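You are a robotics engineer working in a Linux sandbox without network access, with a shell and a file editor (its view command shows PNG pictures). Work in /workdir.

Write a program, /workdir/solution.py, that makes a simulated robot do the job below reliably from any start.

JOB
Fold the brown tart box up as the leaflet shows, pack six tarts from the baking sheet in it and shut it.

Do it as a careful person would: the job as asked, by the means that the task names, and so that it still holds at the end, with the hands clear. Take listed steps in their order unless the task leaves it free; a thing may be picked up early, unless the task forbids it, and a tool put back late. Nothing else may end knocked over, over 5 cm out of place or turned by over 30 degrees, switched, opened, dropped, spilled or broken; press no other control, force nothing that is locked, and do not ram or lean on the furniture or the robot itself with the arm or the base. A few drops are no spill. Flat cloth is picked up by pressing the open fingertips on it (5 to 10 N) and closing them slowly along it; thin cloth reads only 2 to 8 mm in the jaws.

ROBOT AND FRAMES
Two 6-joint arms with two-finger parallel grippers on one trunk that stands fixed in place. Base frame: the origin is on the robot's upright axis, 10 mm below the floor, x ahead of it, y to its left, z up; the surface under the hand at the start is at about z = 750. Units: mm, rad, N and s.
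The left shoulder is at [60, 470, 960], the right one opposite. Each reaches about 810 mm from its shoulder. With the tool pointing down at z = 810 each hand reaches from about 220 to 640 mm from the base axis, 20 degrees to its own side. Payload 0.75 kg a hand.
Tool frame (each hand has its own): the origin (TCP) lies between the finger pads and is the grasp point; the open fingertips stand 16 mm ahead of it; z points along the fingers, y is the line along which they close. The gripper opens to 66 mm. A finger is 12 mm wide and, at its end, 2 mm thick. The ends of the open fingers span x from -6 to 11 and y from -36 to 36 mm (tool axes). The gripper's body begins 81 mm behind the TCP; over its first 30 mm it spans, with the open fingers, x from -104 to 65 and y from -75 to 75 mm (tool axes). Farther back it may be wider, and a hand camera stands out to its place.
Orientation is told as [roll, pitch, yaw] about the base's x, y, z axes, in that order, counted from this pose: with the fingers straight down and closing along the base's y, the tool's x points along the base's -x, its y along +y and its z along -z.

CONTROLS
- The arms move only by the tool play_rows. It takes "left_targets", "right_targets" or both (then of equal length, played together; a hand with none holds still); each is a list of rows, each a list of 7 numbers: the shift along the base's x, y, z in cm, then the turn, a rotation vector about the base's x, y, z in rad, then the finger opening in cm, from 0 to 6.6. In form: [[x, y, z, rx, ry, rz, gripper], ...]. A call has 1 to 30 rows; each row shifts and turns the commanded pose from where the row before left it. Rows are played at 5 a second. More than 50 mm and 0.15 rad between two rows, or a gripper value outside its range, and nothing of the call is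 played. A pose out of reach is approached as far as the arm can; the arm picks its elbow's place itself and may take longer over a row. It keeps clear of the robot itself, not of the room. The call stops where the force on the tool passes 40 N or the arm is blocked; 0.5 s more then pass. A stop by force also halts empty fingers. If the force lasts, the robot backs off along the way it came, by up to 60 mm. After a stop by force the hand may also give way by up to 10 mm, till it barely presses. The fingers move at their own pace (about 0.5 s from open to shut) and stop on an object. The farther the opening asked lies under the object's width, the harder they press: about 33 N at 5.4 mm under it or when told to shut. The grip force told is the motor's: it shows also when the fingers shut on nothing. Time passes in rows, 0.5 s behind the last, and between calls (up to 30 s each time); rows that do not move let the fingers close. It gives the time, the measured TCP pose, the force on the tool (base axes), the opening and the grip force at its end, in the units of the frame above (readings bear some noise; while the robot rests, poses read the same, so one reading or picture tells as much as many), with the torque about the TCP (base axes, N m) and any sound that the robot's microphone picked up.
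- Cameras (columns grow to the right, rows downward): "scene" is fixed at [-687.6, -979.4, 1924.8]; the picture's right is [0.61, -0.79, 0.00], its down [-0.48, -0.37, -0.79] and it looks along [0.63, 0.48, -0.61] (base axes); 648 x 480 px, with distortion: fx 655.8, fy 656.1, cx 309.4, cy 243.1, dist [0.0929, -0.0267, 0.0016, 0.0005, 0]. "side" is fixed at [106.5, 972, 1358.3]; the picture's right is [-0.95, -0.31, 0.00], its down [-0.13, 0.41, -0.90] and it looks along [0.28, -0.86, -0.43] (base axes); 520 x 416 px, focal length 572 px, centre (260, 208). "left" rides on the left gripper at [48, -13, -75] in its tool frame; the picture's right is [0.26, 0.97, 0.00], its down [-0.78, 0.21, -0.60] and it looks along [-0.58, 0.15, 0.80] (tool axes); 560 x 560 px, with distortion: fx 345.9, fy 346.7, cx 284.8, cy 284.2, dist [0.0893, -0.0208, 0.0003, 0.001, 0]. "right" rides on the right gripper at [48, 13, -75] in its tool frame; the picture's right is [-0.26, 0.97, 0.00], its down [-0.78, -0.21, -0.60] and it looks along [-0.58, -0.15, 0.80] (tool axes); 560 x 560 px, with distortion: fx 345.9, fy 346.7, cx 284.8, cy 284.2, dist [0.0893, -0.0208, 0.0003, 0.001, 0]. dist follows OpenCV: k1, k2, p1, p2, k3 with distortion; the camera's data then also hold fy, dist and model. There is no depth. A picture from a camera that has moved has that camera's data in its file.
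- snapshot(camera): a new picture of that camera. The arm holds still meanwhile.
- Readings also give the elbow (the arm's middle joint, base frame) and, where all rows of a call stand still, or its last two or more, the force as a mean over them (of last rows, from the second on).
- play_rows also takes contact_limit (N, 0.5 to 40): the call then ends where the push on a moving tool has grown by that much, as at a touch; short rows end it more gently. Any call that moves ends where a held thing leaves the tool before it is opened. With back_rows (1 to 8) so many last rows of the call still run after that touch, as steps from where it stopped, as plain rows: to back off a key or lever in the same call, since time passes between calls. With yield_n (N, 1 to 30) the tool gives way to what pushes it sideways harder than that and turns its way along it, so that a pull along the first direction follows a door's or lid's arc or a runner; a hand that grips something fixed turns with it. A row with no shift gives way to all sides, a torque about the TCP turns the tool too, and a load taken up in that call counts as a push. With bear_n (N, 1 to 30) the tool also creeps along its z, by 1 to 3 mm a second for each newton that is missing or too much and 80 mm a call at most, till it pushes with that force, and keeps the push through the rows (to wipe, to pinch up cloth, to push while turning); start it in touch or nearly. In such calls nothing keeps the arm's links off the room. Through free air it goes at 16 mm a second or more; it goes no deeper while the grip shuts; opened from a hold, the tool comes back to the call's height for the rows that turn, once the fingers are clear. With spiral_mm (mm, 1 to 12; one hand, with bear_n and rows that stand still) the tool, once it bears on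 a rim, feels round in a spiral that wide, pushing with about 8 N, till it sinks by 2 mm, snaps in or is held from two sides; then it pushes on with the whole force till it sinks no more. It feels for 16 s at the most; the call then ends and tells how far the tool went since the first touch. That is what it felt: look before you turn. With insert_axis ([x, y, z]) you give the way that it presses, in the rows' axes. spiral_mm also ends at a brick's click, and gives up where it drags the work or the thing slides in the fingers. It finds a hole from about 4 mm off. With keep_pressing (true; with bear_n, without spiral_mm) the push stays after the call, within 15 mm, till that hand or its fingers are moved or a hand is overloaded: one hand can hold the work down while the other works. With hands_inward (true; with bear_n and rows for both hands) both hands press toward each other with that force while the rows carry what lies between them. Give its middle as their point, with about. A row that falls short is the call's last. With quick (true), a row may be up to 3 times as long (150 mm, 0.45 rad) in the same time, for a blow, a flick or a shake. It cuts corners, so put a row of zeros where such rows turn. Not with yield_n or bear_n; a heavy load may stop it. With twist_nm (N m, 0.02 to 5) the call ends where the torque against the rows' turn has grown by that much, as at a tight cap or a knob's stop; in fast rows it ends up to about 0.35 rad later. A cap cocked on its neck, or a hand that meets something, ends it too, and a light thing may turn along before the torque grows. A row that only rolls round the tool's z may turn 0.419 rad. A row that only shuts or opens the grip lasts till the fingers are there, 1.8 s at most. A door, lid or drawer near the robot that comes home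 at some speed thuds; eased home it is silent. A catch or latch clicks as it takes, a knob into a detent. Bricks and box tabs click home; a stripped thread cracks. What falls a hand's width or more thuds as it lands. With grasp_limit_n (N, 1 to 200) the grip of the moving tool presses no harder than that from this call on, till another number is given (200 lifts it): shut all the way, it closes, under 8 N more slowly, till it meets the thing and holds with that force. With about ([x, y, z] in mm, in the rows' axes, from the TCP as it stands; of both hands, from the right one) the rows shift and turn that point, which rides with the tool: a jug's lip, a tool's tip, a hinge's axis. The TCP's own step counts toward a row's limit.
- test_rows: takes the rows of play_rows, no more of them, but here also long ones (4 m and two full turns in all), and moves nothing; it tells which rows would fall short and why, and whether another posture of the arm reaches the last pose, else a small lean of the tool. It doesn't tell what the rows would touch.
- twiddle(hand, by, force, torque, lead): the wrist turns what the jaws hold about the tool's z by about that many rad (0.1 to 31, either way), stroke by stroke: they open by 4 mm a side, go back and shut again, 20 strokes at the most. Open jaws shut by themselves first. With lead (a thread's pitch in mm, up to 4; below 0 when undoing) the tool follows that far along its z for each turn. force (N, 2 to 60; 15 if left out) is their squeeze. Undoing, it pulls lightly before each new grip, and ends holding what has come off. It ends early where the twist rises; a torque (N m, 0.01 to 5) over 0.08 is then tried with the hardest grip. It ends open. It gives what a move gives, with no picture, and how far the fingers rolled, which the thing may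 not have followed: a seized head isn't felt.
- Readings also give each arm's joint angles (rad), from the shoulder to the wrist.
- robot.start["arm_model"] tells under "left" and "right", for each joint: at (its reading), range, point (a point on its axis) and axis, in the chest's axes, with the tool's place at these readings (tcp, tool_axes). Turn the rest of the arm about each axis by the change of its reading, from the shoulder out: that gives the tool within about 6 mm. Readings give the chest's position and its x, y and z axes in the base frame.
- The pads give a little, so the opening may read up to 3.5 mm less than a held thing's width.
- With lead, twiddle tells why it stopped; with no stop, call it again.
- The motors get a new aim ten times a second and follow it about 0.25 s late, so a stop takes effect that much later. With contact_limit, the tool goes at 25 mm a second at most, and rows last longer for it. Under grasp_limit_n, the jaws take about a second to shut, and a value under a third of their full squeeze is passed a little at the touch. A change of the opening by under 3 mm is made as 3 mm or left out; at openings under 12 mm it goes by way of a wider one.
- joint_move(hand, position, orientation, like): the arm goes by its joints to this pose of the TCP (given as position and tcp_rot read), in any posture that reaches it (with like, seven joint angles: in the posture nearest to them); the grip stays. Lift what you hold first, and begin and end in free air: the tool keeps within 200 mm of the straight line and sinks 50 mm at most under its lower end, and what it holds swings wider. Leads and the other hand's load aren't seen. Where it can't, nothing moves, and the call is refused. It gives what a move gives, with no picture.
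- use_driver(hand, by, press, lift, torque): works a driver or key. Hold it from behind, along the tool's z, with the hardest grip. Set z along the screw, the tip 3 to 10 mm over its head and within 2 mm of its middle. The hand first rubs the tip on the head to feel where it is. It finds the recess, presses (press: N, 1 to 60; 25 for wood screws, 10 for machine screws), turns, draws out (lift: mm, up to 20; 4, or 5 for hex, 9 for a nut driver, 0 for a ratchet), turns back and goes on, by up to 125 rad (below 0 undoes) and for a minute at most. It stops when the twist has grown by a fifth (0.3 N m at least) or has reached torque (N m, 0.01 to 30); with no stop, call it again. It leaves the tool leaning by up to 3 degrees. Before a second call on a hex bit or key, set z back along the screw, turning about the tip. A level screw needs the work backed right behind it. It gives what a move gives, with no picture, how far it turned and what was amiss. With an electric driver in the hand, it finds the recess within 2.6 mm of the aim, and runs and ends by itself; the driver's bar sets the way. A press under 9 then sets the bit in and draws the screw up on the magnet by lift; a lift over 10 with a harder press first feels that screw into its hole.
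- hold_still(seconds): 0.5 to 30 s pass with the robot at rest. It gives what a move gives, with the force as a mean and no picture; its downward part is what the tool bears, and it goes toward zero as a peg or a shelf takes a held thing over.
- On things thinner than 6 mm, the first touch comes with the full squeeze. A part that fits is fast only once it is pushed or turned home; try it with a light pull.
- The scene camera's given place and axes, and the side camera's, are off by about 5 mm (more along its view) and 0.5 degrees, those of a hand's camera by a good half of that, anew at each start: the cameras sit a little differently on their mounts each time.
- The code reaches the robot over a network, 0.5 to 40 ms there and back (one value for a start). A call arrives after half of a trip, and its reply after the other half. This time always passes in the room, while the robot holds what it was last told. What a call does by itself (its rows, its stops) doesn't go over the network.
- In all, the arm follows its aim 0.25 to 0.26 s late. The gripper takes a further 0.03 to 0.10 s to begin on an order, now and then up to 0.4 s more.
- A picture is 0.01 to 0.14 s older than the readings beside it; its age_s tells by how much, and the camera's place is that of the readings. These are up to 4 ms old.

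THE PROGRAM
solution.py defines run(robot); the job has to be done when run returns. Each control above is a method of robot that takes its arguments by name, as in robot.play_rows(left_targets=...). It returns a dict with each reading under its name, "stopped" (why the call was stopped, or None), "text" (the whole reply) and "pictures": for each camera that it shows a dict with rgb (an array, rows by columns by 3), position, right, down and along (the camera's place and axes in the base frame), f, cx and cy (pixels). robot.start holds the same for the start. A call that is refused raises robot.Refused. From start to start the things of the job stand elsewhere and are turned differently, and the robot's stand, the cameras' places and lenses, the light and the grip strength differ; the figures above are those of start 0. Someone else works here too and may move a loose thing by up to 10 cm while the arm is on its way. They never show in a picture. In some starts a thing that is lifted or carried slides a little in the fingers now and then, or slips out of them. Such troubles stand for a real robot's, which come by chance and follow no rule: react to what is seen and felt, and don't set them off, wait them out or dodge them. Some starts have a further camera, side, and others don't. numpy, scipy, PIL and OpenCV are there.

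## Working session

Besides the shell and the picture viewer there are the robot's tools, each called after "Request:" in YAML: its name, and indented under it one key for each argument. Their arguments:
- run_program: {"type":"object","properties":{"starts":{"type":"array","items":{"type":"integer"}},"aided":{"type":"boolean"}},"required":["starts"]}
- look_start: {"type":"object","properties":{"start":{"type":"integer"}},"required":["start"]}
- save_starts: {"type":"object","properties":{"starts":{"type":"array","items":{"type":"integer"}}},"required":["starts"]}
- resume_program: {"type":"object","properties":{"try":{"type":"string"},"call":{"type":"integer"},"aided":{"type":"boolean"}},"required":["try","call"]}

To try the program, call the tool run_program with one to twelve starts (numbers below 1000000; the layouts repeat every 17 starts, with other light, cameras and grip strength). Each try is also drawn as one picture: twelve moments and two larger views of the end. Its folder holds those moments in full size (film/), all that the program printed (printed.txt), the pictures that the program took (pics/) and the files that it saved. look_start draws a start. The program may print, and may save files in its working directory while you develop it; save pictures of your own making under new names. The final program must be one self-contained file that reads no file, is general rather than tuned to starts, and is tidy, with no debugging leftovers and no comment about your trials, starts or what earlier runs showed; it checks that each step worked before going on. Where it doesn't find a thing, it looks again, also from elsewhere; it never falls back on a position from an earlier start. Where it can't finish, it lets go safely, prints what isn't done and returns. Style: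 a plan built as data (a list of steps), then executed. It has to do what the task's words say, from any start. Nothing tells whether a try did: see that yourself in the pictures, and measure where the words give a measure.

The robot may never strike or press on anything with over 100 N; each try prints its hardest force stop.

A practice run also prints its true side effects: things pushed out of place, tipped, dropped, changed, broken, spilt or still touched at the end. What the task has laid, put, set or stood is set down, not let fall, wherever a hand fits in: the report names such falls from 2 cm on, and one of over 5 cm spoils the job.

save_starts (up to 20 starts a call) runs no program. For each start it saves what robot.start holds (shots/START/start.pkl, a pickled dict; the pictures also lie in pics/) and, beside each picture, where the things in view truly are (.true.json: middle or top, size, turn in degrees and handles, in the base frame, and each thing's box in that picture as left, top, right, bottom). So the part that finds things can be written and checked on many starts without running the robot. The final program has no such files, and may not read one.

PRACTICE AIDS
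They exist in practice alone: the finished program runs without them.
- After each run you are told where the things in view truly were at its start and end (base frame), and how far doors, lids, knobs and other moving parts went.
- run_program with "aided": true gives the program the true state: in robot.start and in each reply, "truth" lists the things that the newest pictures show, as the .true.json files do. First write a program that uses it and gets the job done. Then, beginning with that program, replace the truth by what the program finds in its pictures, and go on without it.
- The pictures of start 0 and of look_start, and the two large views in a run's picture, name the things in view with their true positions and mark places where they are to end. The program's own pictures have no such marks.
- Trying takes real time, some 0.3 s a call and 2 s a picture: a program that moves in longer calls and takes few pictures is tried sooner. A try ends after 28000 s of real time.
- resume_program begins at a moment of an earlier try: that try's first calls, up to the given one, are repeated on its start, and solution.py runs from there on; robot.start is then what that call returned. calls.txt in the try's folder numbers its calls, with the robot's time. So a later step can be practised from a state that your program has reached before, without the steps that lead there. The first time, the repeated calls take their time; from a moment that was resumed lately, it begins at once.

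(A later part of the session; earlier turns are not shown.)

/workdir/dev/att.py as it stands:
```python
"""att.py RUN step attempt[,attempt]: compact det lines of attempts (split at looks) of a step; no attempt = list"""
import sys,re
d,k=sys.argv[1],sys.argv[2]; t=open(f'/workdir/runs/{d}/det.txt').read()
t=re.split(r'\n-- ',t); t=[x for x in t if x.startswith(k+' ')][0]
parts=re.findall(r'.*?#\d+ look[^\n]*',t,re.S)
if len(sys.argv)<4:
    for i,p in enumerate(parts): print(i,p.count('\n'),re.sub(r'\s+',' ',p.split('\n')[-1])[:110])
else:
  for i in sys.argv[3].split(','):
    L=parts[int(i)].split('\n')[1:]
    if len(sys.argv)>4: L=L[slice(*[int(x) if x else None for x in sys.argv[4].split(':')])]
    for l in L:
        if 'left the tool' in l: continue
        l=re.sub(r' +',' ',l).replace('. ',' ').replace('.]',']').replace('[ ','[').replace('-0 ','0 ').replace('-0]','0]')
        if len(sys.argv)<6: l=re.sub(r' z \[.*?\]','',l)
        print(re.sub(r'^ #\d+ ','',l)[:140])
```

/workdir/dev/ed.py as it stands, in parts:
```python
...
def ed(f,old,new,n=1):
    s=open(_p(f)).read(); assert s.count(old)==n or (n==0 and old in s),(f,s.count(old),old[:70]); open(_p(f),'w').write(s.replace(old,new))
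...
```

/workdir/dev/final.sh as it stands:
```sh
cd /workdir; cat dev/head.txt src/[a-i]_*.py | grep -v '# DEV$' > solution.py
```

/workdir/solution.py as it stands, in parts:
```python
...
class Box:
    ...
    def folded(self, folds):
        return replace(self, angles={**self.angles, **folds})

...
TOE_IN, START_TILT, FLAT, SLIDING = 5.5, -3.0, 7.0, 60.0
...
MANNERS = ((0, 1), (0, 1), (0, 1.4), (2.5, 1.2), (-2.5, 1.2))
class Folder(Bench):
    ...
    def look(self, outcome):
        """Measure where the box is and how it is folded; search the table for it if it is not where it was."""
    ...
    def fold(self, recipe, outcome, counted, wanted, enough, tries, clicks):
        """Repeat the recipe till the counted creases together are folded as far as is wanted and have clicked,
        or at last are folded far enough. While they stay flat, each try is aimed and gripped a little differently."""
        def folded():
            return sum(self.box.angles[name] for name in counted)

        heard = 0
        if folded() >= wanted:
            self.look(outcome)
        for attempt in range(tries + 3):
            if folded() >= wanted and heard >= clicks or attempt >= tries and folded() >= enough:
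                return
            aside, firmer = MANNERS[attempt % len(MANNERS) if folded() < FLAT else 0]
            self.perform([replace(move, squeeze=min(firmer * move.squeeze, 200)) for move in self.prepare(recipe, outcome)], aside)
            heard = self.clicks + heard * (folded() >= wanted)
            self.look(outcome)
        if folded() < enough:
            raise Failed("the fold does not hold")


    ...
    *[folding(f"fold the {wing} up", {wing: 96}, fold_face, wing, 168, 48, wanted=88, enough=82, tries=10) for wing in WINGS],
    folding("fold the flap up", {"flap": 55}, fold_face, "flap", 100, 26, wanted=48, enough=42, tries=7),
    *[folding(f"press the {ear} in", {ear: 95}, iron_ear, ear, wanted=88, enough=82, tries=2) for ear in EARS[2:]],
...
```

```bash
cd /workdir; python3 dev/att.py 095_start138 2; python3 dev/att.py 095_start138 2 3,4 : z | cut -c1-150;  python3 dev/att.py 095_start138 14; python3 dev/att.py 095_start138 14 3,4 : z | cut -c1-150; python3 dev/att.py 094_start125 2;  python3 dev/att.py 094_start125 2 3,4 : z | cut -c1-150
```

```text
0 10 #195 look [ 400. -325.] -10 488/552 off [-2. -1.] -0 NS=3(0)
1 54 #258 look [ 406. -325.] -9 307/402 off [-3. -1.] -0 NS=10(7)
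2 9 #275 look [ 412. -325.] -9 294/403 off [-3. -1.] -1 NS=29(25)
3 1 #291 look [ 412. -325.] -9 305/416 off [-2. -0.] -1 NS=29(25)
4 9 #305 look [ 407. -274.] -8 311/414 off [-3. -1.] -0 NS=31(25)
5 1 #321 look [ 407. -273.] -8 313/413 off [-3. -1.] -0 NS=29(25)
6 9 #338 look [ 410. -274.] -8 359/471 off [-3. -1.] 0 NS=52(55)
7 20 #367 look [ 416. -276.] -9 383/488 off [-2. -0.] -1 NS=83(85)
#291 look [412 -325] -9 305/416 off [-2 0] -1 NS=29(25)
 place 4 -> 20 [400 -270] -9 True
 by (0, -55, 14)
r0 [1 -55 74] e [1 0 -1] z [73.4 73.7] F [10 4 -4] g 65/66 0 
 glance [-1 -0.1] -0.2 22/48 off [-3 -1] -1
r1 [-1 -56 6] e [-1 -1 -2] z [5.7 5.9] F [0 1 2] g 65/66 0 
r2 [0 -56 4] e [0 -1 0] z [4.1 4.2] F [-3 -1 22] g 65/66 0 
r3 [-14 -6 5] e [10 -13 0] z [4.6 4.9] F [-2 -10 16] g 64/66 0 box=(412,-279,-8)
r4 [-23 9 75] e [2 2 0] z [74.8 74.8] F [1 -1 -6] g 65/66 0 box=(410,-273,-8)
#305 look [407 -274] -8 311/414 off [-3 -1] 0 NS=31(25)
0 10 #996 look [ 372. -428.] 13 463/674 off [-5. 0.] -1 c2=90(79) c3=90(100) NW=0(0)
1 1 #1011 look [ 372. -428.] 13 495/677 off [-5. 0.] -1 c2=90(79) c3=90(100) NW=1(0)
2 58 #1077 look [ 376. -427.] 13 479/687 off [-4. -0.] -0 c2=90(79) c3=90(100) NW=24(22)
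3 1 #1092 look [ 376. -427.] 13 429/679 off [-4. -0.] -0 c2=90(79) c3=90(100) NW=24(22)
4 1 #1107 look [ 376. -427.] 13 447/683 off [-4. -0.] -0 c2=90(79) c3=90(100) NW=24(22)
5 15 #1129 look [ 379. -427.] 13 463/688 off [-4. -1.] -0 c2=90(79) c3=90(100) NW=90(89)
6 1 #1144 look [ 379. -426.] 13 497/699 off [-4. -0.] -0 c2=90(79) c3=90(100) NW=91(89)
#1092 look [376 -427] 13 429/679 off [-4 0] 0 c2=90(79) c3=90(100) NW=24(22)
#1107 look [376 -427] 13 447/683 off [-4 0] 0 c2=90(79) c3=90(100) NW=24(22)
0 9 #226 look [ 393. -167.] -5 452/488 off [ 5. -0.] 0 NS=2(0)
1 45 #279 look [ 398. -165.] -3 457/490 off [6. 0.] 0 NS=5(2)
2 48 #335 look [ 406. -166.] -4 452/490 off [ 6. -0.] -1 NS=8(5)
3 9 #351 look [ 412. -167.] -3 452/503 off [ 5. -1.] -1 NS=8(5)
4 9 #367 look [ 417. -168.] -2 452/461 off [ 5. -1.] 0 NS=8(5)
5 9 #380 look [ 397. -183.] -1 446/495 off [ 6. -1.] -0 NS=8(6)
6 9 #396 look [ 407. -182.] 1 438/493 off [ 5. -1.] -0 NS=23(20)
7 9 #409 look [ 407. -291.] 3 406/473 off [ 5. -1.] -0 NS=22(20)
8 9 #425 look [ 426. -292.] 2 495/541 off [ 4. -1.] -0 NS=35(34)
9 9 #438 look [ 396. -302.] 3 530/574 off [ 4. -1.] 0 NS=36(34)
10 14 #459 look [ 417. -303.] 2 457/521 off [ 5. -1.] -1 NS=71(72)
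11 10 #474 look [ 400. -298.] 0 390/441 off [ 5. -0.] -1 NS=72(72)
12 15 #496 look [ 402. -298.] 0 441/508 off [ 4. -1.] 0 NS=85(85)
r0 [-132 41 77] e [-2 1 1] z [74.9 78.6] F [0 2 3] g 65/66 0 
 glance [-0.8 0.8] 0.2 76/76 off [5 1] -0
r1 [-133 42 9] e [-3 2 1] z [7 10.2] F [1 3 3] g 65/66 0 
r2 [-129 44 2] e [-2 4 1] z [-0.9 2.9] F [-2 -4 7] g 65/66 0 O [0 0 0.8]
r3 [-131 44 1] e [-5 4 0] z [-1 2.3] F [-5 -2 16] g 61/59 2 
r4 [-120 42 17] e [-4 2 -5] z [2.7 29.6] F [-13 -1 24] g 45/48 0 box=(405,-165,-2)
r6 [-125 42 24] e [-5 2 -2] z [3.1 42.9] F [4 9 9] g 64/65 0 box=(406,-165,-2)
r7 [-131 43 80] e [-2 3 2] z [79.4 79.5] F [6 9 -2] g 65/66 0 box=(407,-166,-2)
#351 look [412 -167] -3 452/503 off [5 -1] -1 NS=8(5)
r0 [-133 43 77] e [-3 3 1] z [75 78.6] F [0 1 3] g 65/66 0 
 glance [-0.9 0.7] 0.2 76/76 off [4 0] -0
r1 [-132 42 8] e [-3 2 0] z [6.6 9.9] F [2 1 2] g 65/66 0 
r2 [-130 44 2] e [-3 4 1] z [-0.8 2.7] F [-4 -6 6] g 65/66 0 O [0 0 0.6]
r3 [-131 44 1] e [-6 4 0] z [-0.9 2.2] F [-7 -2 21] g 60/60 3 
r4 [-122 43 17] e [-6 3 -5] z [2.7 30.2] F [-12 -1 21] g 46/47 0 box=(410,-166,-1)
r6 [-126 43 24] e [-5 3 -2] z [3.2 43.7] F [5 8 9] g 64/65 0 FFE=-12 box=(411,-166,-2)
r7 [-131 42 81] e [-2 2 2] z [80 80.1] F [6 7 -4] g 65/66 0 FFE=-11 box=(412,-167,-2)
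#367 look [417 -168] -2 452/461 off [5 -1] 0 NS=8(5)
```

```bash
cd /workdir/dev; python3 - <<'EOF'
from ed import *
ed('g','''        or at last are folded far enough. While they stay flat, each try is aimed and gripped a little differently."""''',
'''        or at last are folded far enough. While they stay flat, each try is aimed and gripped a little differently;
        a low face that has not come up is taken for flat in the next try."""''')
ed('g','''            aside, firmer = MANNERS[attempt % len(MANNERS) if folded() < FLAT else 0]
''','''            before = folded()
            aside, firmer = MANNERS[attempt % len(MANNERS) if before < FLAT else 0]
''')
ed('g','''            self.look(outcome)
        if folded() < enough:''','''            self.look(outcome)
            if before >= FLAT and FLAT <= folded() < min(before + 3, 2 * FLAT):
                self.box = self.box.folded(dict.fromkeys(counted, FLAT - 1))
        if folded() < enough:''')
ed('i','wanted=48, enough=42, tries=7','wanted=48, enough=42, tries=9')
EOF
cd ..; sh dev/final.sh; python3 dev/lint.py; wc -l solution.py; grep -n -i 'dbg\|DEV\|truth' solution.py; cat src/c_see.py
```

```text
unused top ['run']
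unused defs ['run']
unused attrs set()
fold_ear unused {'angles'} undefined set()
straighten unused {'angles'} undefined set()
1859 lines; longest 139 []
1859 solution.py


# ---------------------------------------------------------------- seeing

def finger(gap, side, length=72, step=12):
    """Corners of one finger, a wedge, in tool axes from the point between the fingertips."""
    return np.array([(x * (6 + 0.33 * s), side * (gap / 2 + y), -s) for s in np.arange(0, length + 1, step)
                     for x in (-1, 1) for y in (0.1 * s, 2.5 + 0.38 * s)])


def rim_samples(step=4.0):
    """Points along the faces' outlines: the face's number, the point, the outline's direction there."""
    samples = []
    for number, panel in enumerate(PANELS.values()):
        for a, b in zip(np.array(panel.outline), np.roll(panel.outline, -1, 0)):
            samples += [(number, *(a + unit(b - a) * d), 0, *unit(b - a), 0)
                        for d in np.arange(2.5, np.linalg.norm(b - a) - 2, step)]
    samples = np.array(samples)
    samples[(samples[:, 2] > 186) & (abs(abs(samples[:, 1]) - TAB_MIDDLE) < TAB_WIDTH / 2), 2] += CARD
    return samples[:, 0].astype(int), samples[:, 1:4], samples[:, 4:]


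def hangs_on(name, other):
    return name == other or bool(PANELS[name].parent) and hangs_on(PANELS[name].parent, other)


TAB_MIDDLE, TAB_WIDTH = 58.7, 33.5
RIM_FACE, RIM_POINT, RIM_DIRECTION = rim_samples()
CREASES = list(PANELS)[1:]
MOVED_BY = np.array([[hangs_on(name, crease) for crease in CREASES] for name in PANELS])


@dataclass
class Edges:
    """Outline points in view: their face, whether the picture has an edge there, how many pixels out it lies, and
    how that changes with a shift and a turn of the box and with each crease."""
    face: np.ndarray
    found: np.ndarray
    offset: np.ndarray
    slope: np.ndarray
    trust: np.ndarray
    points: np.ndarray = None  # DEV

    def weights(self, scale):
        return self.found * self.trust / (1 + (self.offset / scale) ** 2) ** 2

    def agreeing(self, tolerance=1.5):
        return self.found & (np.abs(self.offset) < tolerance)


class View:
    """A picture of a hand camera."""

    def __init__(self, picture, arm):
        self.lens, self.arm = picture, arm
        R = camera_axes(picture) @ arm.mount[1].T
        self.q = arm.joints(picture["position"] - R @ arm.mount[0], R, arm.q)
        self.rgb = cv2.GaussianBlur(np.asarray(picture["rgb"], np.float32), (0, 0), 0.8)
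        self.warmth, self.brightness = self.rgb @ np.float32([1, -0.7, -0.3]), self.rgb.mean(2)
        self.hidden = np.zeros(self.warmth.shape, np.float32)
        self.eye, self.axes = arm.mount
        for side in (-1, 1):
            hull = cv2.convexHull(self.project(finger(arm.gap, side) + TCP_TO_TIPS * Z).astype(np.int32))
            cv2.fillConvexPoly(self.hidden, hull, 1)
            cv2.polylines(self.hidden, [hull], True, 1, 40)
        self.eye, self.axes = arm.camera(self.q)

    def project(self, points):
        seen = (points - self.eye) @ self.axes
        x, y = np.clip(np.moveaxis(seen[..., :2], -1, 0) / np.maximum(seen[..., 2], 1), -3, 3)
        k1, k2, p1, p2, _ = self.lens["dist"]
        r2 = np.minimum(x * x + y * y, 2)
        radial = 1 + k1 * r2 + k2 * r2 ** 2
        return np.stack([self.lens["cx"] + self.lens["f"] * (x * radial + 2 * p1 * x * y + p2 * (r2 + 2 * x * x)),
                         self.lens["cy"] + self.lens["fy"] * (y * radial + p1 * (r2 + 2 * y * y) + 2 * p2 * x * y)], -1)

    def sample(self, points, *images):
        """Whether a grid of points is in view, and what the images hold there."""
        pixels = self.project(points).astype(np.float32)
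        hidden, *values = [cv2.remap(image, pixels, None, cv2.INTER_LINEAR, borderValue=1)
                           for image in (self.hidden, *images)]
        share = np.clip((ROBOT_DECK - points[..., 2]) / (self.eye[2] - points[..., 2]), 0, 1)
        past_deck = points[..., 0] + share * np.minimum(self.eye[0] - points[..., 0], 0) > ROBOT_FRONT - 10
        return ((hidden == 0) & past_deck, *values)

    def edges(self, box, reach):
        """Look for the box's outline up to `reach` pixels from where it should be."""
        frames = box.frames()
        R, t = (np.array(part)[RIM_FACE] for part in zip(*frames.values()))
        points, along = (R @ RIM_POINT[..., None])[..., 0] + t, (R @ RIM_DIRECTION[..., None])[..., 0]
        across = unit(np.cross(along, points - self.eye))
        across *= np.sign((across * np.cross(along, R[:, :, 2])).sum(1))[:, None]
        points += CARD * R[:, :, 2] * ((across * R[:, :, 2]).sum(1) > 0)[:, None]
        behind = np.minimum(*(box.card_behind(self.eye, points + out * across) for out in (2.5, 6)))
        use = (behind > 6) & self.sample(points[None])[0][0]
        use[0] = True
        face, points, across, free = RIM_FACE[use], points[use], across[use], np.isinf(behind[use])
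        pixel = 1 / np.maximum(np.linalg.norm(self.project(points + across) - self.project(points), axis=1), 0.1)
        steps = np.arange(-reach - 2, reach + 2.1, 0.5)
        seen, warmth, brightness = self.sample(points[:, None] + (pixel[:, None] * steps)[..., None] * across[:, None],
                                               self.warmth, self.brightness)
        strength = np.where(free[:, None], (warmth[:, :-6] - warmth[:, 6:]) / 10,
                            np.abs(np.log((brightness[:, 1:-5] + 20) / (brightness[:, 5:-1] + 20))) / 0.06)
        steps, strength = steps[4:-4], strength * (seen[:, :-6] & seen[:, 6:])
        peaks = strength[:, 1:-1] * (strength[:, 1:-1] >= np.maximum(1, np.maximum(strength[:, :-2], strength[:, 2:])))
        best = (peaks * (1 - 0.4 * (steps / reach) ** 2)).argmax(1)
        before, peak, after = np.take_along_axis(strength, best[:, None] + [0, 1, 2], 1).T
        offset = steps[best] + 0.25 * np.clip((after - before) / np.maximum(2 * peak - before - after, 1e-6), -1, 1)
        trust = np.where(free, 1, 0.4) * np.clip(brightness.max(1) / 60, 0, 1) ** 2
        pivots, hinges = box.hinges(frames)
        folding = np.radians((np.cross(hinges, points[:, None] - pivots) * across[:, None]).sum(2)) * MOVED_BY[face]
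        slope = np.c_[across, np.radians(np.cross(points - box.origin, across)), folding] / pixel[:, None]
        return Edges(face, peaks.any(1), offset, slope, trust, points)  # DEV
        return Edges(face, peaks.any(1), offset, slope, trust)

    def align(self, box, widest):
        """Move the camera till the box fits the picture."""
        for reach in narrowing(widest):
            edges = self.edges(box, reach)
            step = robust_step([edges], np.arange(6), vec(20, 20, 20, 3, 3, 3), np.zeros(6), reach)
            back = spin(-np.radians(step[3:]))
            self.eye, self.axes = box.origin + back @ (self.eye - box.origin - step[:3]), back @ self.axes
        return edges


def narrowing(widest):
    return [reach for reach in (40, 30, 20, 12, 7, 4, 3, 3) if reach <= widest]


def robust_step(all_edges, columns, spreads, so_far, reach):
    """The change that lays the outline on the edges found, paying little heed to strays."""
    step = np.zeros(len(columns))
    for scale in np.maximum(reach * vec(2, 1, 0.6, 0.4, 0.3), 1):
        stiffness, pull = np.diag(spreads ** -2.0), -so_far / spreads ** 2
        for edges in all_edges:
            slope = edges.slope[:, columns]
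            weighted = slope.T * replace(edges, offset=edges.offset - slope @ step).weights(scale) / scale ** 2
            stiffness, pull = stiffness + weighted @ slope, pull + weighted @ edges.offset
        step = np.linalg.solve(stiffness, pull)
    return step


def fit_box(box, views, spreads, widest, drift=30):
    """Refine the box's place and its folds; `spreads` tells by how many degrees each crease may be off."""
    columns = [0, 1, 5] + [6 + CREASES.index(name) for name in spreads]
    change, fitted = np.zeros(len(columns)), box
    for reach in narrowing(widest):
        change += robust_step([view.edges(fitted, reach) for view in views], columns,
                              vec(drift, drift, drift / 3, *spreads.values()), change, reach)
        folds = {name: box.angles[name] + by for name, by in zip(spreads, change[3:])}
        fitted = Box(box.origin + vec(*change[:2], 0), box.yaw + change[2], {**box.angles, **folds})
    return fitted


def agreement(box, views, crease=None, tolerance=2.0):
    """How much of the outline, or of the part beyond a crease, the pictures bear out, and how much is in view."""
    good = total = 0
    for view in views:
        edges = view.edges(box, tolerance + 1)
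        trust = edges.trust * (MOVED_BY[edges.face, CREASES.index(crease)] if crease else 1)
        good, total = good + trust @ edges.agreeing(tolerance), total + trust.sum()
    return good, total


def merit(box, views, crease=None):
    good, total = agreement(box, views, crease)
    return good - 0.4 * total


def measure_box(box, views, outcome, locked):
    """Fit the box to the pictures; its folds may have got any part of the way to those of the outcome.
    A shadow's edge can pass for the foot of a leaning wall, so places round the first fit are tried as well."""
    def refitted(trial, widest):
        return fit_box(trial, views, dict.fromkeys([*trial.bent(locked), *outcome], 5), widest)

    def best(trials):
        return max(trials, key=lambda trial: merit(trial, views))

    start, end = [box.angles[name] for name in outcome], list(outcome.values())
    count = int(np.abs(np.subtract(end, start)).max(initial=0) / 15 + 1.5)
    first = best(refitted(box.folded(dict(zip(outcome, angles))), 30) for angles in np.linspace(start, end, count))
    folds = {**box.angles, **{name: first.angles[name] for name in outcome}}
    box = best([first] + [refitted(Box(first.origin + 10 * heading(first.yaw + way), first.yaw, folds), 7)
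                          for way in range(0, 360, 90)])
    for name in CREASES:
        if name not in locked and merit(box, views, name) < -3:
            other = best(box.folded({name: angle}) for angle in range(-45 if name in EARS else 0, 116, 3))
            box = refitted(other, 7) if merit(other, views, name) > 3 else box
    return refitted(box, 4)


def table_grid(level, cell):
    x, y = np.meshgrid(np.arange(-100, 950, cell), np.arange(-950, 700, cell), indexing="ij")
    return np.stack([x, y, np.full(x.shape, level)], -1)


def likely_places(box, view, cell=6, count=5):
    """Places of the box, anywhere on the table, at which its shape matches the warm part of the picture."""
    grid = table_grid(box.origin[2], cell)
    seen, warmth = view.sample(grid, cv2.GaussianBlur(view.warmth, (0, 0), 2))
    seen = seen.astype(np.float32)
    around = cv2.GaussianBlur(warmth * seen, (0, 0), 3) / (cv2.GaussianBlur(seen, (0, 0), 3) + 1e-3)
    contrast, places = np.tanh((warmth - around) / 5) * seen, []
    for yaw in range(-180, 180, 5):
        shape = np.zeros((141, 141), np.float32)
        for corners in replace(box, yaw=yaw).corners().values():
            shadow = view.eye + (corners - view.eye) * ((box.origin[2] - view.eye[2]) / (corners - view.eye)[:, 2:])
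            cv2.fillConvexPoly(shape, np.round((shadow - box.origin)[:, 1::-1] / cell + 70).astype(np.int32), 1)
        match = cv2.filter2D(contrast, -1, shape - cv2.GaussianBlur(shape, (0, 0), 3), borderType=cv2.BORDER_CONSTANT)
        places.append((match.max(), Box(grid[np.unravel_index(match.argmax(), match.shape)], yaw, box.angles)))
    peaks = [place for k, place in enumerate(places) if place[0] >= max(places[k - 1][0], places[k - 71][0])]
    return [place for _, place in sorted(peaks, key=lambda place: -place[0])[:count]]


@dataclass
class Sighting:
    """A camera's place and axes in the frame of the flat blank, and the weight of that finding."""
    view: View
    eye: np.ndarray
    axes: np.ndarray
    weight: np.ndarray

    def misfit(self, errors, origin, yaw):
        eye, axes = self.view.arm.camera(self.view.q, errors)
        R = axes @ self.axes.T
        return self.weight @ np.r_[eye - R @ self.eye - origin, np.degrees(rotation_vector(R @ turn(Z, -yaw)))]


def looseness(slope):
    """The covariance of the box's shift and turn that these outline points leave, if each is a pixel off."""
    return np.linalg.inv(slope[:, :6].T @ slope[:, :6] + 1e-4 * np.eye(6))


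def sight_blank(view, box, reach=40):
    """The sighting that the picture gives, or None if the blank's outline does not fit well."""
    view.eye, view.axes = view.arm.camera(view.q)
    edges = view.align(box, reach)
    good = edges.agreeing(1)
    if good.sum() < max(55, 0.55 * len(good)):
        return None
    covariance = looseness(edges.slope[good]) + np.diag([0.5] * 3 + [0.06] * 3) ** 2
    return Sighting(view, box.local(view.eye), turn(Z, -box.yaw) @ view.axes,
                    np.linalg.inv(np.linalg.cholesky(covariance)))


def calibrate(arms, box, sightings):
    """Fit both arms' errors and the blank's place to the sightings; give the blank and each sighting's misfit."""
    spreads = np.r_[np.tile([0.015, 0.01, 0.01, 0.05, 0.03, 0.05] + [3] * 6 + [0.005] * 3, 2), 50, 50, 50, 20]

    def unpack(scaled):
        values = scaled * spreads
        return dict(zip(HANDS, (values[:15], values[15:30]))), box.origin + values[30:33], box.yaw + values[33]

    def misfits(scaled):
        errors, origin, yaw = unpack(scaled)
        return np.array([each.misfit(errors[each.view.arm.name], origin, yaw) for each in sightings])

    guess = np.r_[np.concatenate([arms[name].errors for name in HANDS]), 0, 0, 0, 0] / spreads
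    best = least_squares(lambda scaled: np.r_[misfits(scaled).ravel(), scaled], guess, loss="soft_l1", f_scale=2,
                         ftol=1e-4, max_nfev=40).x
    errors, origin, yaw = unpack(best)
    for name in HANDS:
        arms[name].errors[:] = errors[name]
    return Box(origin, yaw), np.linalg.norm(misfits(best), axis=1)
```

Request:
run_program:
  starts: [160,161,162,163,164,165,166,167,168,169,172,174]

```text
start 160: the program ran to its end; ended at 2761 s after 1690 calls; force stops 2, the hardest at 56 N; side effects: none; picture: runs/096_start160/film.png
truly, at the start (base frame, mm): brown tart box middle [359.0, -227.0, 742.0], turned -173.0 degrees; tart middle [471.0, 154.0, 755.0], turned -17.0 degrees; brown tart box inside top [359.0, -229.0, 743.0], turned -173.0 degrees; tart middle [420.0, 87.0, 755.0], turned -91.0 degrees; tart middle [453.0, 274.0, 755.0], turned 20.0 degrees; tart middle [402.0, 207.0, 755.0], turned -54.0 degrees; tart middle [350.0, 140.0, 755.0], turned -128.0 degrees; tart middle [523.0, 220.0, 755.0], turned 57.0 degrees; baking sheet middle [436.0, 180.0, 745.0], turned -38.0 degrees; brown tart box inner wall middle [340.0, -64.0, 742.0], turned to -0.0 degrees (shut 90.0, open 0.0); brown tart box wall top middle [343.0, -92.0, 742.0], turned to -0.0 degrees (shut 90.0, open 0.0); brown tart box front wall middle [347.0, -121.0, 742.0], turned to -0.0 degrees (shut 90.0, open 0.0); brown tart box right front ear middle [216.0, -136.0, 742.0], turned to -0.0 degrees (shut 90.0, open 0.0); brown tart box right side middle [228.0, -243.0, 742.0], turned to 0.0 degrees (shut 90.0, open 0.0); brown tart box left front ear middle [478.0, -105.0, 742.0], turned to -0.0 degrees (shut 90.0, open 0.0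); brown tart box left side middle [491.0, -212.0, 742.0], turned to 0.0 degrees (shut 90.0, open 0.0)
truly, at the end (base frame, mm): brown tart box middle [330.0, -63.0, 742.0], turned 177.0 degrees; tart middle [387.0, -102.0, 754.0], turned -33.0 degrees; brown tart box inside top [330.0, -65.0, 743.0], turned 177.0 degrees; tart middle [268.0, -98.0, 754.0], turned -95.0 degrees; tart middle [327.0, -97.0, 754.0], turned -117.0 degrees; tart middle [391.0, -42.0, 754.0], turned 11.0 degrees; tart middle [272.0, -33.0, 754.0], turned 57.0 degrees; tart middle [334.0, -36.0, 754.0], turned -90.0 degrees; tart box leaflet middle [659.0, -320.0, 873.0], turned -85.0 degrees; brown tart box left back ear middle [404.0, -145.0, 767.0], turned to 89.5 degrees (shut 90.0, open 0.0); brown tart box back wall middle [326.0, -145.0, 767.0], turned to 87.7 degrees (shut 90.0, open 0.0); brown tart box left lid wing middle [432.0, -72.0, 770.0], turned to 89.4 degrees (shut 90.0, open 0.0); brown tart box left side middle [437.0, -68.0, 767.0], turned to 89.6 degrees (shut 90.0, open 0.0); brown tart box lid middle [330.0, -70.0, 790.0], turned to 94.2 degrees (shut 90.0, open 0.0); brown tart box right back ear middle [249.0, -137.0, 767.0], turned to 89.5 degrees (shut 90.0, open 0.0); baking sheet middle [436.0, 180.0, 745.0], turned -38.0 degrees
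truly, parts that move: brown tart box inner wall turns from 90 (shut) to 0 (open) degrees: -0 at the start, -0 to 149.7 on the way, 98.9 at the end; brown tart box wall top turns from 90 (shut) to 0 (open) degrees: -0 at the start, -0.5 to 81.5 on the way, 80.2 at the end; brown tart box front wall turns from 90 (shut) to 0 (open) degrees: -0 at the start, -0.1 to 90.6 on the way, 89.5 at the end; brown tart box right front ear turns from 90 (shut) to 0 (open) degrees: -0 at the start, -44.4 to 148.6 on the way, 89.6 at the end; brown tart box right side turns from 90 (shut) to 0 (open) degrees: 0 at the start, 0 to 150.9 on the way, 91 at the end; brown tart box left front ear turns from 90 (shut) to 0 (open) degrees: -0 at the start, -36.7 to 131.5 on the way, 89.6 at the end; brown tart box left side turns from 90 (shut) to 0 (open) degrees: 0 at the start, 0 to 148.8 on the way, 89.6 at the end; brown tart box right back ear turns from 90 (shut) to 0 (open) degrees: 0 at the start, -44.3 to 164.4 on the way, 89.5 at the end
The box is folded up, holds six tarts and is shut.

start 161: the program ran to its end; ended at 2449 s after 1483 calls; force stops 1, the hardest at 40 N; side effects: none; picture: runs/096_start161/film.png
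truly, at the start (base frame, mm): brown tart box middle [441.0, -288.0, 742.0], turned -169.0 degrees; tart middle [383.0, 31.0, 755.0], turned 153.0 degrees; brown tart box inside top [441.0, -290.0, 743.0], turned -169.0 degrees; tart middle [462.0, 38.0, 755.0], turned 79.0 degrees; tart middle [535.0, 128.0, 755.0], turned 42.0 degrees; tart middle [376.0, 115.0, 755.0], turned -170.0 degrees; tart middle [542.0, 45.0, 755.0], turned 5.0 degrees; tart middle [455.0, 122.0, 755.0], turned 116.0 degrees; brown tart box front wall middle [420.0, -183.0, 742.0], turned to -0.0 degrees (shut 90.0, open 0.0); brown tart box wall top middle [414.0, -155.0, 742.0], turned to -0.0 degrees (shut 90.0, open 0.0); brown tart box inner wall middle [409.0, -127.0, 742.0], turned to -0.0 degrees (shut 90.0, open 0.0); brown tart box right front ear middle [290.0, -208.0, 742.0], turned to -0.0 degrees (shut 90.0, open 0.0); brown tart box right side middle [311.0, -314.0, 742.0], turned to 0.0 degrees (shut 90.0, open 0.0); baking sheet middle [459.0, 80.0, 746.0], turned 95.0 degrees; brown tart box left front ear middle [550.0, -157.0, 742.0], turned to -0.0 degrees (shut 90.0, open 0.0); brown tart box left side middle [570.0, -263.0, 742.0], turned to 0.0 degrees (shut 90.0, open 0.0)
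truly, at the end (base frame, mm): brown tart box middle [358.0, -127.0, 742.0], turned 175.0 degrees; tart middle [415.0, -173.0, 754.0], turned 165.0 degrees; brown tart box inside top [358.0, -129.0, 743.0], turned 175.0 degrees; tart middle [292.0, -158.0, 754.0], turned 39.0 degrees; tart middle [359.0, -163.0, 754.0], turned 171.0 degrees; tart middle [419.0, -108.0, 754.0], turned 25.0 degrees; tart middle [296.0, -96.0, 754.0], turned -73.0 degrees; tart middle [359.0, -102.0, 754.0], turned 72.0 degrees; brown tart box left back ear middle [429.0, -212.0, 768.0], turned to 89.5 degrees (shut 90.0, open 0.0); tart box leaflet middle [758.0, -393.0, 873.0], turned -89.0 degrees; brown tart box back wall middle [351.0, -209.0, 768.0], turned to 87.6 degrees (shut 90.0, open 0.0); brown tart box left lid wing middle [459.0, -140.0, 771.0], turned to 90.4 degrees (shut 90.0, open 0.0); brown tart box left side middle [465.0, -136.0, 768.0], turned to 89.7 degrees (shut 90.0, open 0.0); brown tart box lid middle [358.0, -134.0, 790.0], turned to 94.2 degrees (shut 90.0, open 0.0); brown tart box right back ear middle [274.0, -198.0, 768.0], turned to 89.8 degrees (shut 90.0, open 0.0); brown tart box left front ear middle [442.0, -55.0, 768.0], turned to 89.6 degrees (shut 90.0, open 0.0)
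truly, parts that move: brown tart box front wall turns from 90 (shut) to 0 (open) degrees: -0 at the start, -0.1 to 90.6 on the way, 89.5 at the end; brown tart box wall top turns from 90 (shut) to 0 (open) degrees: -0 at the start, -0.3 to 81 on the way, 80.2 at the end; brown tart box inner wall turns from 90 (shut) to 0 (open) degrees: -0 at the start, -0 to 151.5 on the way, 98.9 at the end; brown tart box right front ear turns from 90 (shut) to 0 (open) degrees: -0 at the start, -27.8 to 150.7 on the way, 89.6 at the end; brown tart box right side turns from 90 (shut) to 0 (open) degrees: 0 at the start, 0 to 146.3 on the way, 89.6 at the end; brown tart box left front ear turns from 90 (shut) to 0 (open) degrees: -0 at the start, -12.6 to 140.9 on the way, 89.6 at the end; brown tart box left side turns from 90 (shut) to 0 (open) degrees: 0 at the start, 0 to 140.7 on the way, 89.7 at the end; brown tart box back wall turns from 90 (shut) to 0 (open) degrees: -0 at the start, -0.6 to 90.2 on the way, 87.6 at the end
The box is folded up, holds six tarts and is shut.

start 162: the program ran to its end; ended at 2580 s after 1529 calls; force stops 2, the hardest at 40 N; side effects: none; picture: runs/096_start162/film.png
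truly, at the start (base frame, mm): brown tart box middle [338.0, -264.0, 744.0], turned -152.0 degrees; tart middle [428.0, 162.0, 757.0], turned -171.0 degrees; brown tart box inside top [339.0, -266.0, 746.0], turned -152.0 degrees; tart middle [325.0, 196.0, 757.0], turned 152.0 degrees; tart middle [397.0, 229.0, 757.0], turned 115.0 degrees; tart middle [356.0, 129.0, 757.0], turned -134.0 degrees; tart middle [459.0, 95.0, 757.0], turned -97.0 degrees; tart middle [386.0, 61.0, 757.0], turned -60.0 degrees; baking sheet middle [392.0, 145.0, 748.0], turned -155.0 degrees; brown tart box inner wall middle [262.0, -119.0, 744.0], turned to -0.0 degrees (shut 90.0, open 0.0); brown tart box wall top middle [275.0, -144.0, 744.0], turned to -0.0 degrees (shut 90.0, open 0.0); brown tart box front wall middle [289.0, -169.0, 744.0], turned to -0.0 degrees (shut 90.0, open 0.0); brown tart box left front ear middle [405.0, -108.0, 744.0], turned to -0.0 degrees (shut 90.0, open 0.0); brown tart box right front ear middle [172.0, -230.0, 744.0], turned to -0.0 degrees (shut 90.0, open 0.0); brown tart box left side middle [455.0, -203.0, 744.0], turned to 0.0 degrees (shut 90.0, open 0.0); brown tart box right side middle [221.0, -326.0, 744.0], turned to 0.0 degrees (shut 90.0, open 0.0)
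truly, at the end (base frame, mm): brown tart box middle [336.0, -99.0, 744.0], turned 178.0 degrees; tart middle [395.0, -137.0, 756.0], turned -153.0 degrees; brown tart box inside top [336.0, -101.0, 746.0], turned 178.0 degrees; tart middle [273.0, -131.0, 756.0], turned 154.0 degrees; tart middle [334.0, -131.0, 756.0], turned 134.0 degrees; tart middle [398.0, -76.0, 756.0], turned -109.0 degrees; tart middle [276.0, -66.0, 756.0], turned 150.0 degrees; tart middle [337.0, -74.0, 756.0], turned -62.0 degrees; brown tart box left back ear middle [411.0, -181.0, 770.0], turned to 89.5 degrees (shut 90.0, open 0.0); brown tart box back wall middle [333.0, -182.0, 770.0], turned to 87.7 degrees (shut 90.0, open 0.0); tart box leaflet middle [738.0, -245.0, 875.0], turned -84.0 degrees; brown tart box left lid wing middle [438.0, -108.0, 772.0], turned to 90.0 degrees (shut 90.0, open 0.0); brown tart box left side middle [442.0, -104.0, 770.0], turned to 89.9 degrees (shut 90.0, open 0.0); brown tart box lid middle [336.0, -107.0, 792.0], turned to 94.8 degrees (shut 90.0, open 0.0); brown tart box right back ear middle [255.0, -175.0, 770.0], turned to 89.6 degrees (shut 90.0, open 0.0); baking sheet middle [392.0, 147.0, 748.0], turned -155.0 degrees
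truly, parts that move: brown tart box inner wall turns from 90 (shut) to 0 (open) degrees: -0 at the start, -0 to 145.7 on the way, 98.7 at the end; brown tart box wall top turns from 90 (shut) to 0 (open) degrees: -0 at the start, -0.4 to 81.7 on the way, 80.4 at the end; brown tart box front wall turns from 90 (shut) to 0 (open) degrees: -0 at the start, -0.1 to 90.7 on the way, 89.5 at the end; brown tart box left front ear turns from 90 (shut) to 0 (open) degrees: -0 at the start, -40.4 to 137.4 on the way, 89.6 at the end; brown tart box right front ear turns from 90 (shut) to 0 (open) degrees: -0 at the start, -39.1 to 146.4 on the way, 89.6 at the end; brown tart box left side turns from 90 (shut) to 0 (open) degrees: 0 at the start, 0 to 149.7 on the way, 89.9 at the end; brown tart box right side turns from 90 (shut) to 0 (open) degrees: 0 at the start, 0 to 149.4 on the way, 89.6 at the end; brown tart box right back ear turns from 90 (shut) to 0 (open) degrees: 0 at the start, -39 to 165.7 on the way, 89.6 at the end
The box is folded up, holds six tarts and is shut.

start 163: the program ran to its end; ended at 2534 s after 1592 calls; force stops 1, the hardest at 51 N; side effects: none; picture: runs/096_start163/film.png
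truly, at the start (base frame, mm): brown tart box middle [362.0, -92.0, 747.0], turned -152.0 degrees; tart middle [402.0, 257.0, 760.0], turned -14.0 degrees; brown tart box inside top [363.0, -94.0, 748.0], turned -152.0 degrees; tart middle [283.0, 237.0, 760.0], turned -125.0 degrees; tart middle [450.0, 326.0, 760.0], turned 60.0 degrees; tart middle [331.0, 306.0, 760.0], turned -51.0 degrees; tart middle [378.0, 375.0, 760.0], turned 23.0 degrees; tart middle [354.0, 187.0, 760.0], turned -88.0 degrees; brown tart box front wall middle [313.0, 3.0, 747.0], turned to -0.0 degrees (shut 90.0, open 0.0); baking sheet middle [366.0, 281.0, 750.0], turned -35.0 degrees; brown tart box wall top middle [299.0, 29.0, 747.0], turned to -0.0 degrees (shut 90.0, open 0.0); brown tart box inner wall middle [286.0, 54.0, 747.0], turned to -0.0 degrees (shut 90.0, open 0.0); brown tart box right front ear middle [196.0, -58.0, 747.0], turned to -0.0 degrees (shut 90.0, open 0.0); brown tart box left front ear middle [430.0, 64.0, 747.0], turned to -0.0 degrees (shut 90.0, open 0.0); brown tart box right side middle [245.0, -153.0, 747.0], turned to 0.0 degrees (shut 90.0, open 0.0); brown tart box left side middle [480.0, -31.0, 747.0], turned to 0.0 degrees (shut 90.0, open 0.0)
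truly, at the end (base frame, mm): brown tart box middle [356.0, -27.0, 747.0], turned 179.0 degrees; tart middle [416.0, -65.0, 759.0], turned -13.0 degrees; brown tart box inside top [356.0, -29.0, 748.0], turned 179.0 degrees; tart middle [299.0, -60.0, 759.0], turned -129.0 degrees; tart middle [354.0, -60.0, 759.0], turned 35.0 degrees; tart middle [415.0, -3.0, 759.0], turned -124.0 degrees; tart middle [297.0, 0.0, 759.0], turned 60.0 degrees; tart middle [356.0, 0.0, 759.0], turned -87.0 degrees; baking sheet middle [366.0, 281.0, 750.0], turned -35.0 degrees; brown tart box left back ear middle [433.0, -107.0, 772.0], turned to 89.9 degrees (shut 90.0, open 0.0); tart box leaflet middle [722.0, -177.0, 878.0], turned -94.0 degrees; brown tart box back wall middle [355.0, -110.0, 772.0], turned to 87.8 degrees (shut 90.0, open 0.0); brown tart box left lid wing middle [459.0, -33.0, 775.0], turned to 88.0 degrees (shut 90.0, open 0.0); brown tart box left side middle [463.0, -29.0, 772.0], turned to 89.6 degrees (shut 90.0, open 0.0); brown tart box right back ear middle [277.0, -105.0, 772.0], turned to 89.5 degrees (shut 90.0, open 0.0); brown tart box lid middle [356.0, -34.0, 794.0], turned to 94.6 degrees (shut 90.0, open 0.0)
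truly, parts that move: brown tart box front wall turns from 90 (shut) to 0 (open) degrees: -0 at the start, -0.1 to 90.6 on the way, 89.6 at the end; brown tart box wall top turns from 90 (shut) to 0 (open) degrees: -0 at the start, -0.5 to 80.8 on the way, 79.1 at the end; brown tart box inner wall turns from 90 (shut) to 0 (open) degrees: -0 at the start, -0 to 143.4 on the way, 100 at the end; brown tart box right front ear turns from 90 (shut) to 0 (open) degrees: -0 at the start, -30.3 to 151.1 on the way, 89.6 at the end; brown tart box left front ear turns from 90 (shut) to 0 (open) degrees: -0 at the start, -24.5 to 134.3 on the way, 89.6 at the end; brown tart box right side turns from 90 (shut) to 0 (open) degrees: 0 at the start, 0 to 147.5 on the way, 89.7 at the end; brown tart box left side turns from 90 (shut) to 0 (open) degrees: 0 at the start, 0 to 145.1 on the way, 89.6 at the end; brown tart box right back ear turns from 90 (shut) to 0 (open) degrees: 0 at the start, -30.2 to 164.2 on the way, 89.5 at the end
The box is folded up, holds six tarts and is shut.

start 164: the program ran to its end; ended at 2559 s after 1618 calls; force stops 2, the hardest at 50 N; side effects: none; picture: runs/096_start164/film.png
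truly, at the start (base frame, mm): brown tart box middle [341.0, -203.0, 746.0], turned 167.0 degrees; tart middle [506.0, 239.0, 759.0], turned 75.0 degrees; brown tart box inside top [341.0, -205.0, 748.0], turned 167.0 degrees; tart middle [477.0, 158.0, 759.0], turned 1.0 degrees; tart middle [406.0, 184.0, 759.0], turned -36.0 degrees; tart middle [435.0, 265.0, 759.0], turned 38.0 degrees; tart middle [449.0, 77.0, 759.0], turned -73.0 degrees; tart middle [377.0, 103.0, 759.0], turned -110.0 degrees; baking sheet middle [442.0, 171.0, 750.0], turned -20.0 degrees; brown tart box front wall middle [366.0, -99.0, 746.0], turned to -0.0 degrees (shut 90.0, open 0.0); brown tart box wall top middle [372.0, -70.0, 746.0], turned to -0.0 degrees (shut 90.0, open 0.0); brown tart box inner wall middle [379.0, -43.0, 746.0], turned to -0.0 degrees (shut 90.0, open 0.0); brown tart box right front ear middle [237.0, -68.0, 746.0], turned to -0.0 degrees (shut 90.0, open 0.0); brown tart box right side middle [213.0, -173.0, 746.0], turned to 0.0 degrees (shut 90.0, open 0.0); brown tart box left front ear middle [494.0, -128.0, 746.0], turned to -0.0 degrees (shut 90.0, open 0.0); brown tart box left side middle [470.0, -233.0, 746.0], turned to 0.0 degrees (shut 90.0, open 0.0)
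truly, at the end (base frame, mm): brown tart box middle [327.0, -53.0, 746.0], turned 177.0 degrees; tart middle [387.0, -92.0, 758.0], turned -119.0 degrees; brown tart box inside top [327.0, -55.0, 748.0], turned 177.0 degrees; tart middle [266.0, -84.0, 758.0], turned -116.0 degrees; tart middle [330.0, -91.0, 758.0], turned 38.0 degrees; tart middle [388.0, -31.0, 758.0], turned -8.0 degrees; tart middle [271.0, -25.0, 758.0], turned 75.0 degrees; tart middle [333.0, -30.0, 758.0], turned 17.0 degrees; tart box leaflet middle [683.0, -337.0, 877.0], turned -96.0 degrees; brown tart box left back ear middle [400.0, -136.0, 772.0], turned to 89.5 degrees (shut 90.0, open 0.0); brown tart box back wall middle [322.0, -136.0, 772.0], turned to 87.6 degrees (shut 90.0, open 0.0); brown tart box left lid wing middle [429.0, -64.0, 776.0], turned to 87.9 degrees (shut 90.0, open 0.0); brown tart box left side middle [433.0, -59.0, 772.0], turned to 89.5 degrees (shut 90.0, open 0.0); brown tart box lid middle [326.0, -60.0, 795.0], turned to 93.7 degrees (shut 90.0, open 0.0); brown tart box right back ear middle [244.0, -127.0, 772.0], turned to 89.5 degrees (shut 90.0, open 0.0); baking sheet middle [442.0, 171.0, 750.0], turned -20.0 degrees
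truly, parts that move: brown tart box front wall turns from 90 (shut) to 0 (open) degrees: -0 at the start, -0.1 to 90.6 on the way, 89.5 at the end; brown tart box wall top turns from 90 (shut) to 0 (open) degrees: -0 at the start, -0.3 to 80.2 on the way, 79.8 at the end; brown tart box inner wall turns from 90 (shut) to 0 (open) degrees: -0 at the start, -0 to 145.5 on the way, 99.3 at the end; brown tart box right front ear turns from 90 (shut) to 0 (open) degrees: -0 at the start, -22.9 to 147.8 on the way, 89.6 at the end; brown tart box right side turns from 90 (shut) to 0 (open) degrees: 0 at the start, 0 to 144.6 on the way, 90.2 at the end; brown tart box left front ear turns from 90 (shut) to 0 (open) degrees: -0 at the start, -37.9 to 140.9 on the way, 89.6 at the end; brown tart box left side turns from 90 (shut) to 0 (open) degrees: 0 at the start, 0 to 149.1 on the way, 89.5 at the end; brown tart box back wall turns from 90 (shut) to 0 (open) degrees: -0 at the start, -0.3 to 89.7 on the way, 87.6 at the end
The box is folded up, holds six tarts and is shut.

start 165: the program ran to its end; ended at 2564 s after 1577 calls; force stops 1, the hardest at 40 N; side effects: none; picture: runs/096_start165/film.png
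truly, at the start (base frame, mm): brown tart box middle [403.0, -92.0, 746.0], turned 166.0 degrees; tart middle [402.0, 291.0, 759.0], turned -9.0 degrees; brown tart box inside top [402.0, -94.0, 748.0], turned 166.0 degrees; tart middle [411.0, 215.0, 759.0], turned -83.0 degrees; tart middle [486.0, 301.0, 759.0], turned 28.0 degrees; tart middle [477.0, 377.0, 759.0], turned 102.0 degrees; tart middle [495.0, 224.0, 759.0], turned -46.0 degrees; tart middle [393.0, 367.0, 759.0], turned 65.0 degrees; brown tart box right front ear middle [301.0, 44.0, 746.0], turned to -0.0 degrees (shut 90.0, open 0.0); brown tart box right side middle [275.0, -60.0, 746.0], turned to 0.0 degrees (shut 90.0, open 0.0); brown tart box front wall middle [429.0, 12.0, 746.0], turned to -0.0 degrees (shut 90.0, open 0.0); brown tart box wall top middle [436.0, 40.0, 746.0], turned to -0.0 degrees (shut 90.0, open 0.0); baking sheet middle [444.0, 296.0, 750.0], turned 7.0 degrees; brown tart box inner wall middle [442.0, 68.0, 746.0], turned to -0.0 degrees (shut 90.0, open 0.0); brown tart box right back ear middle [249.0, -164.0, 746.0], turned to 0.0 degrees (shut 90.0, open 0.0); brown tart box back wall middle [377.0, -196.0, 746.0], turned to -0.0 degrees (shut 90.0, open 0.0)
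truly, at the end (base frame, mm): brown tart box middle [349.0, -48.0, 746.0], turned -179.0 degrees; tart middle [412.0, -86.0, 758.0], turned 1.0 degrees; brown tart box inside top [349.0, -49.0, 748.0], turned -179.0 degrees; tart middle [289.0, -87.0, 758.0], turned -15.0 degrees; tart middle [353.0, -83.0, 758.0], turned 113.0 degrees; tart middle [409.0, -23.0, 758.0], turned -83.0 degrees; tart middle [288.0, -21.0, 758.0], turned 28.0 degrees; tart middle [349.0, -22.0, 758.0], turned -36.0 degrees; brown tart box left back ear middle [429.0, -124.0, 772.0], turned to 89.7 degrees (shut 90.0, open 0.0); baking sheet middle [444.0, 296.0, 750.0], turned 7.0 degrees; brown tart box back wall middle [350.0, -130.0, 772.0], turned to 87.6 degrees (shut 90.0, open 0.0); brown tart box left lid wing middle [451.0, -50.0, 776.0], turned to 90.2 degrees (shut 90.0, open 0.0); brown tart box left side middle [455.0, -45.0, 772.0], turned to 89.4 degrees (shut 90.0, open 0.0); brown tart box right back ear middle [272.0, -128.0, 772.0], turned to 89.5 degrees (shut 90.0, open 0.0); brown tart box lid middle [349.0, -55.0, 796.0], turned to 93.6 degrees (shut 90.0, open 0.0); brown tart box right lid wing middle [249.0, -54.0, 776.0], turned to 97.9 degrees (shut 90.0, open 0.0)
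truly, parts that move: brown tart box right front ear turns from 90 (shut) to 0 (open) degrees: -0 at the start, -14.9 to 130.4 on the way, 89.6 at the end; brown tart box right side turns from 90 (shut) to 0 (open) degrees: 0 at the start, 0 to 141.8 on the way, 90 at the end; brown tart box front wall turns from 90 (shut) to 0 (open) degrees: -0 at the start, -0.1 to 90.6 on the way, 89.5 at the end; brown tart box wall top turns from 90 (shut) to 0 (open) degrees: -0 at the start, -1.3 to 80.6 on the way, 80.2 at the end; brown tart box inner wall turns from 90 (shut) to 0 (open) degrees: -0 at the start, -0 to 144.2 on the way, 98.9 at the end; brown tart box right back ear turns from 90 (shut) to 0 (open) degrees: 0 at the start, -14.9 to 158.4 on the way, 89.5 at the end; brown tart box back wall turns from 90 (shut) to 0 (open) degrees: -0 at the start, -0.1 to 90.5 on the way, 87.6 at the end; brown tart box right lid wing turns from 90 (shut) to 0 (open) degrees: 0 at the start, 0 to 167.8 on the way, 97.9 at the end
The box is folded up, holds six tarts and is shut.

start 166: the program ran to its end; ended at 2626 s after 1670 calls; force stops 0; side effects: none; picture: runs/096_start166/film.png
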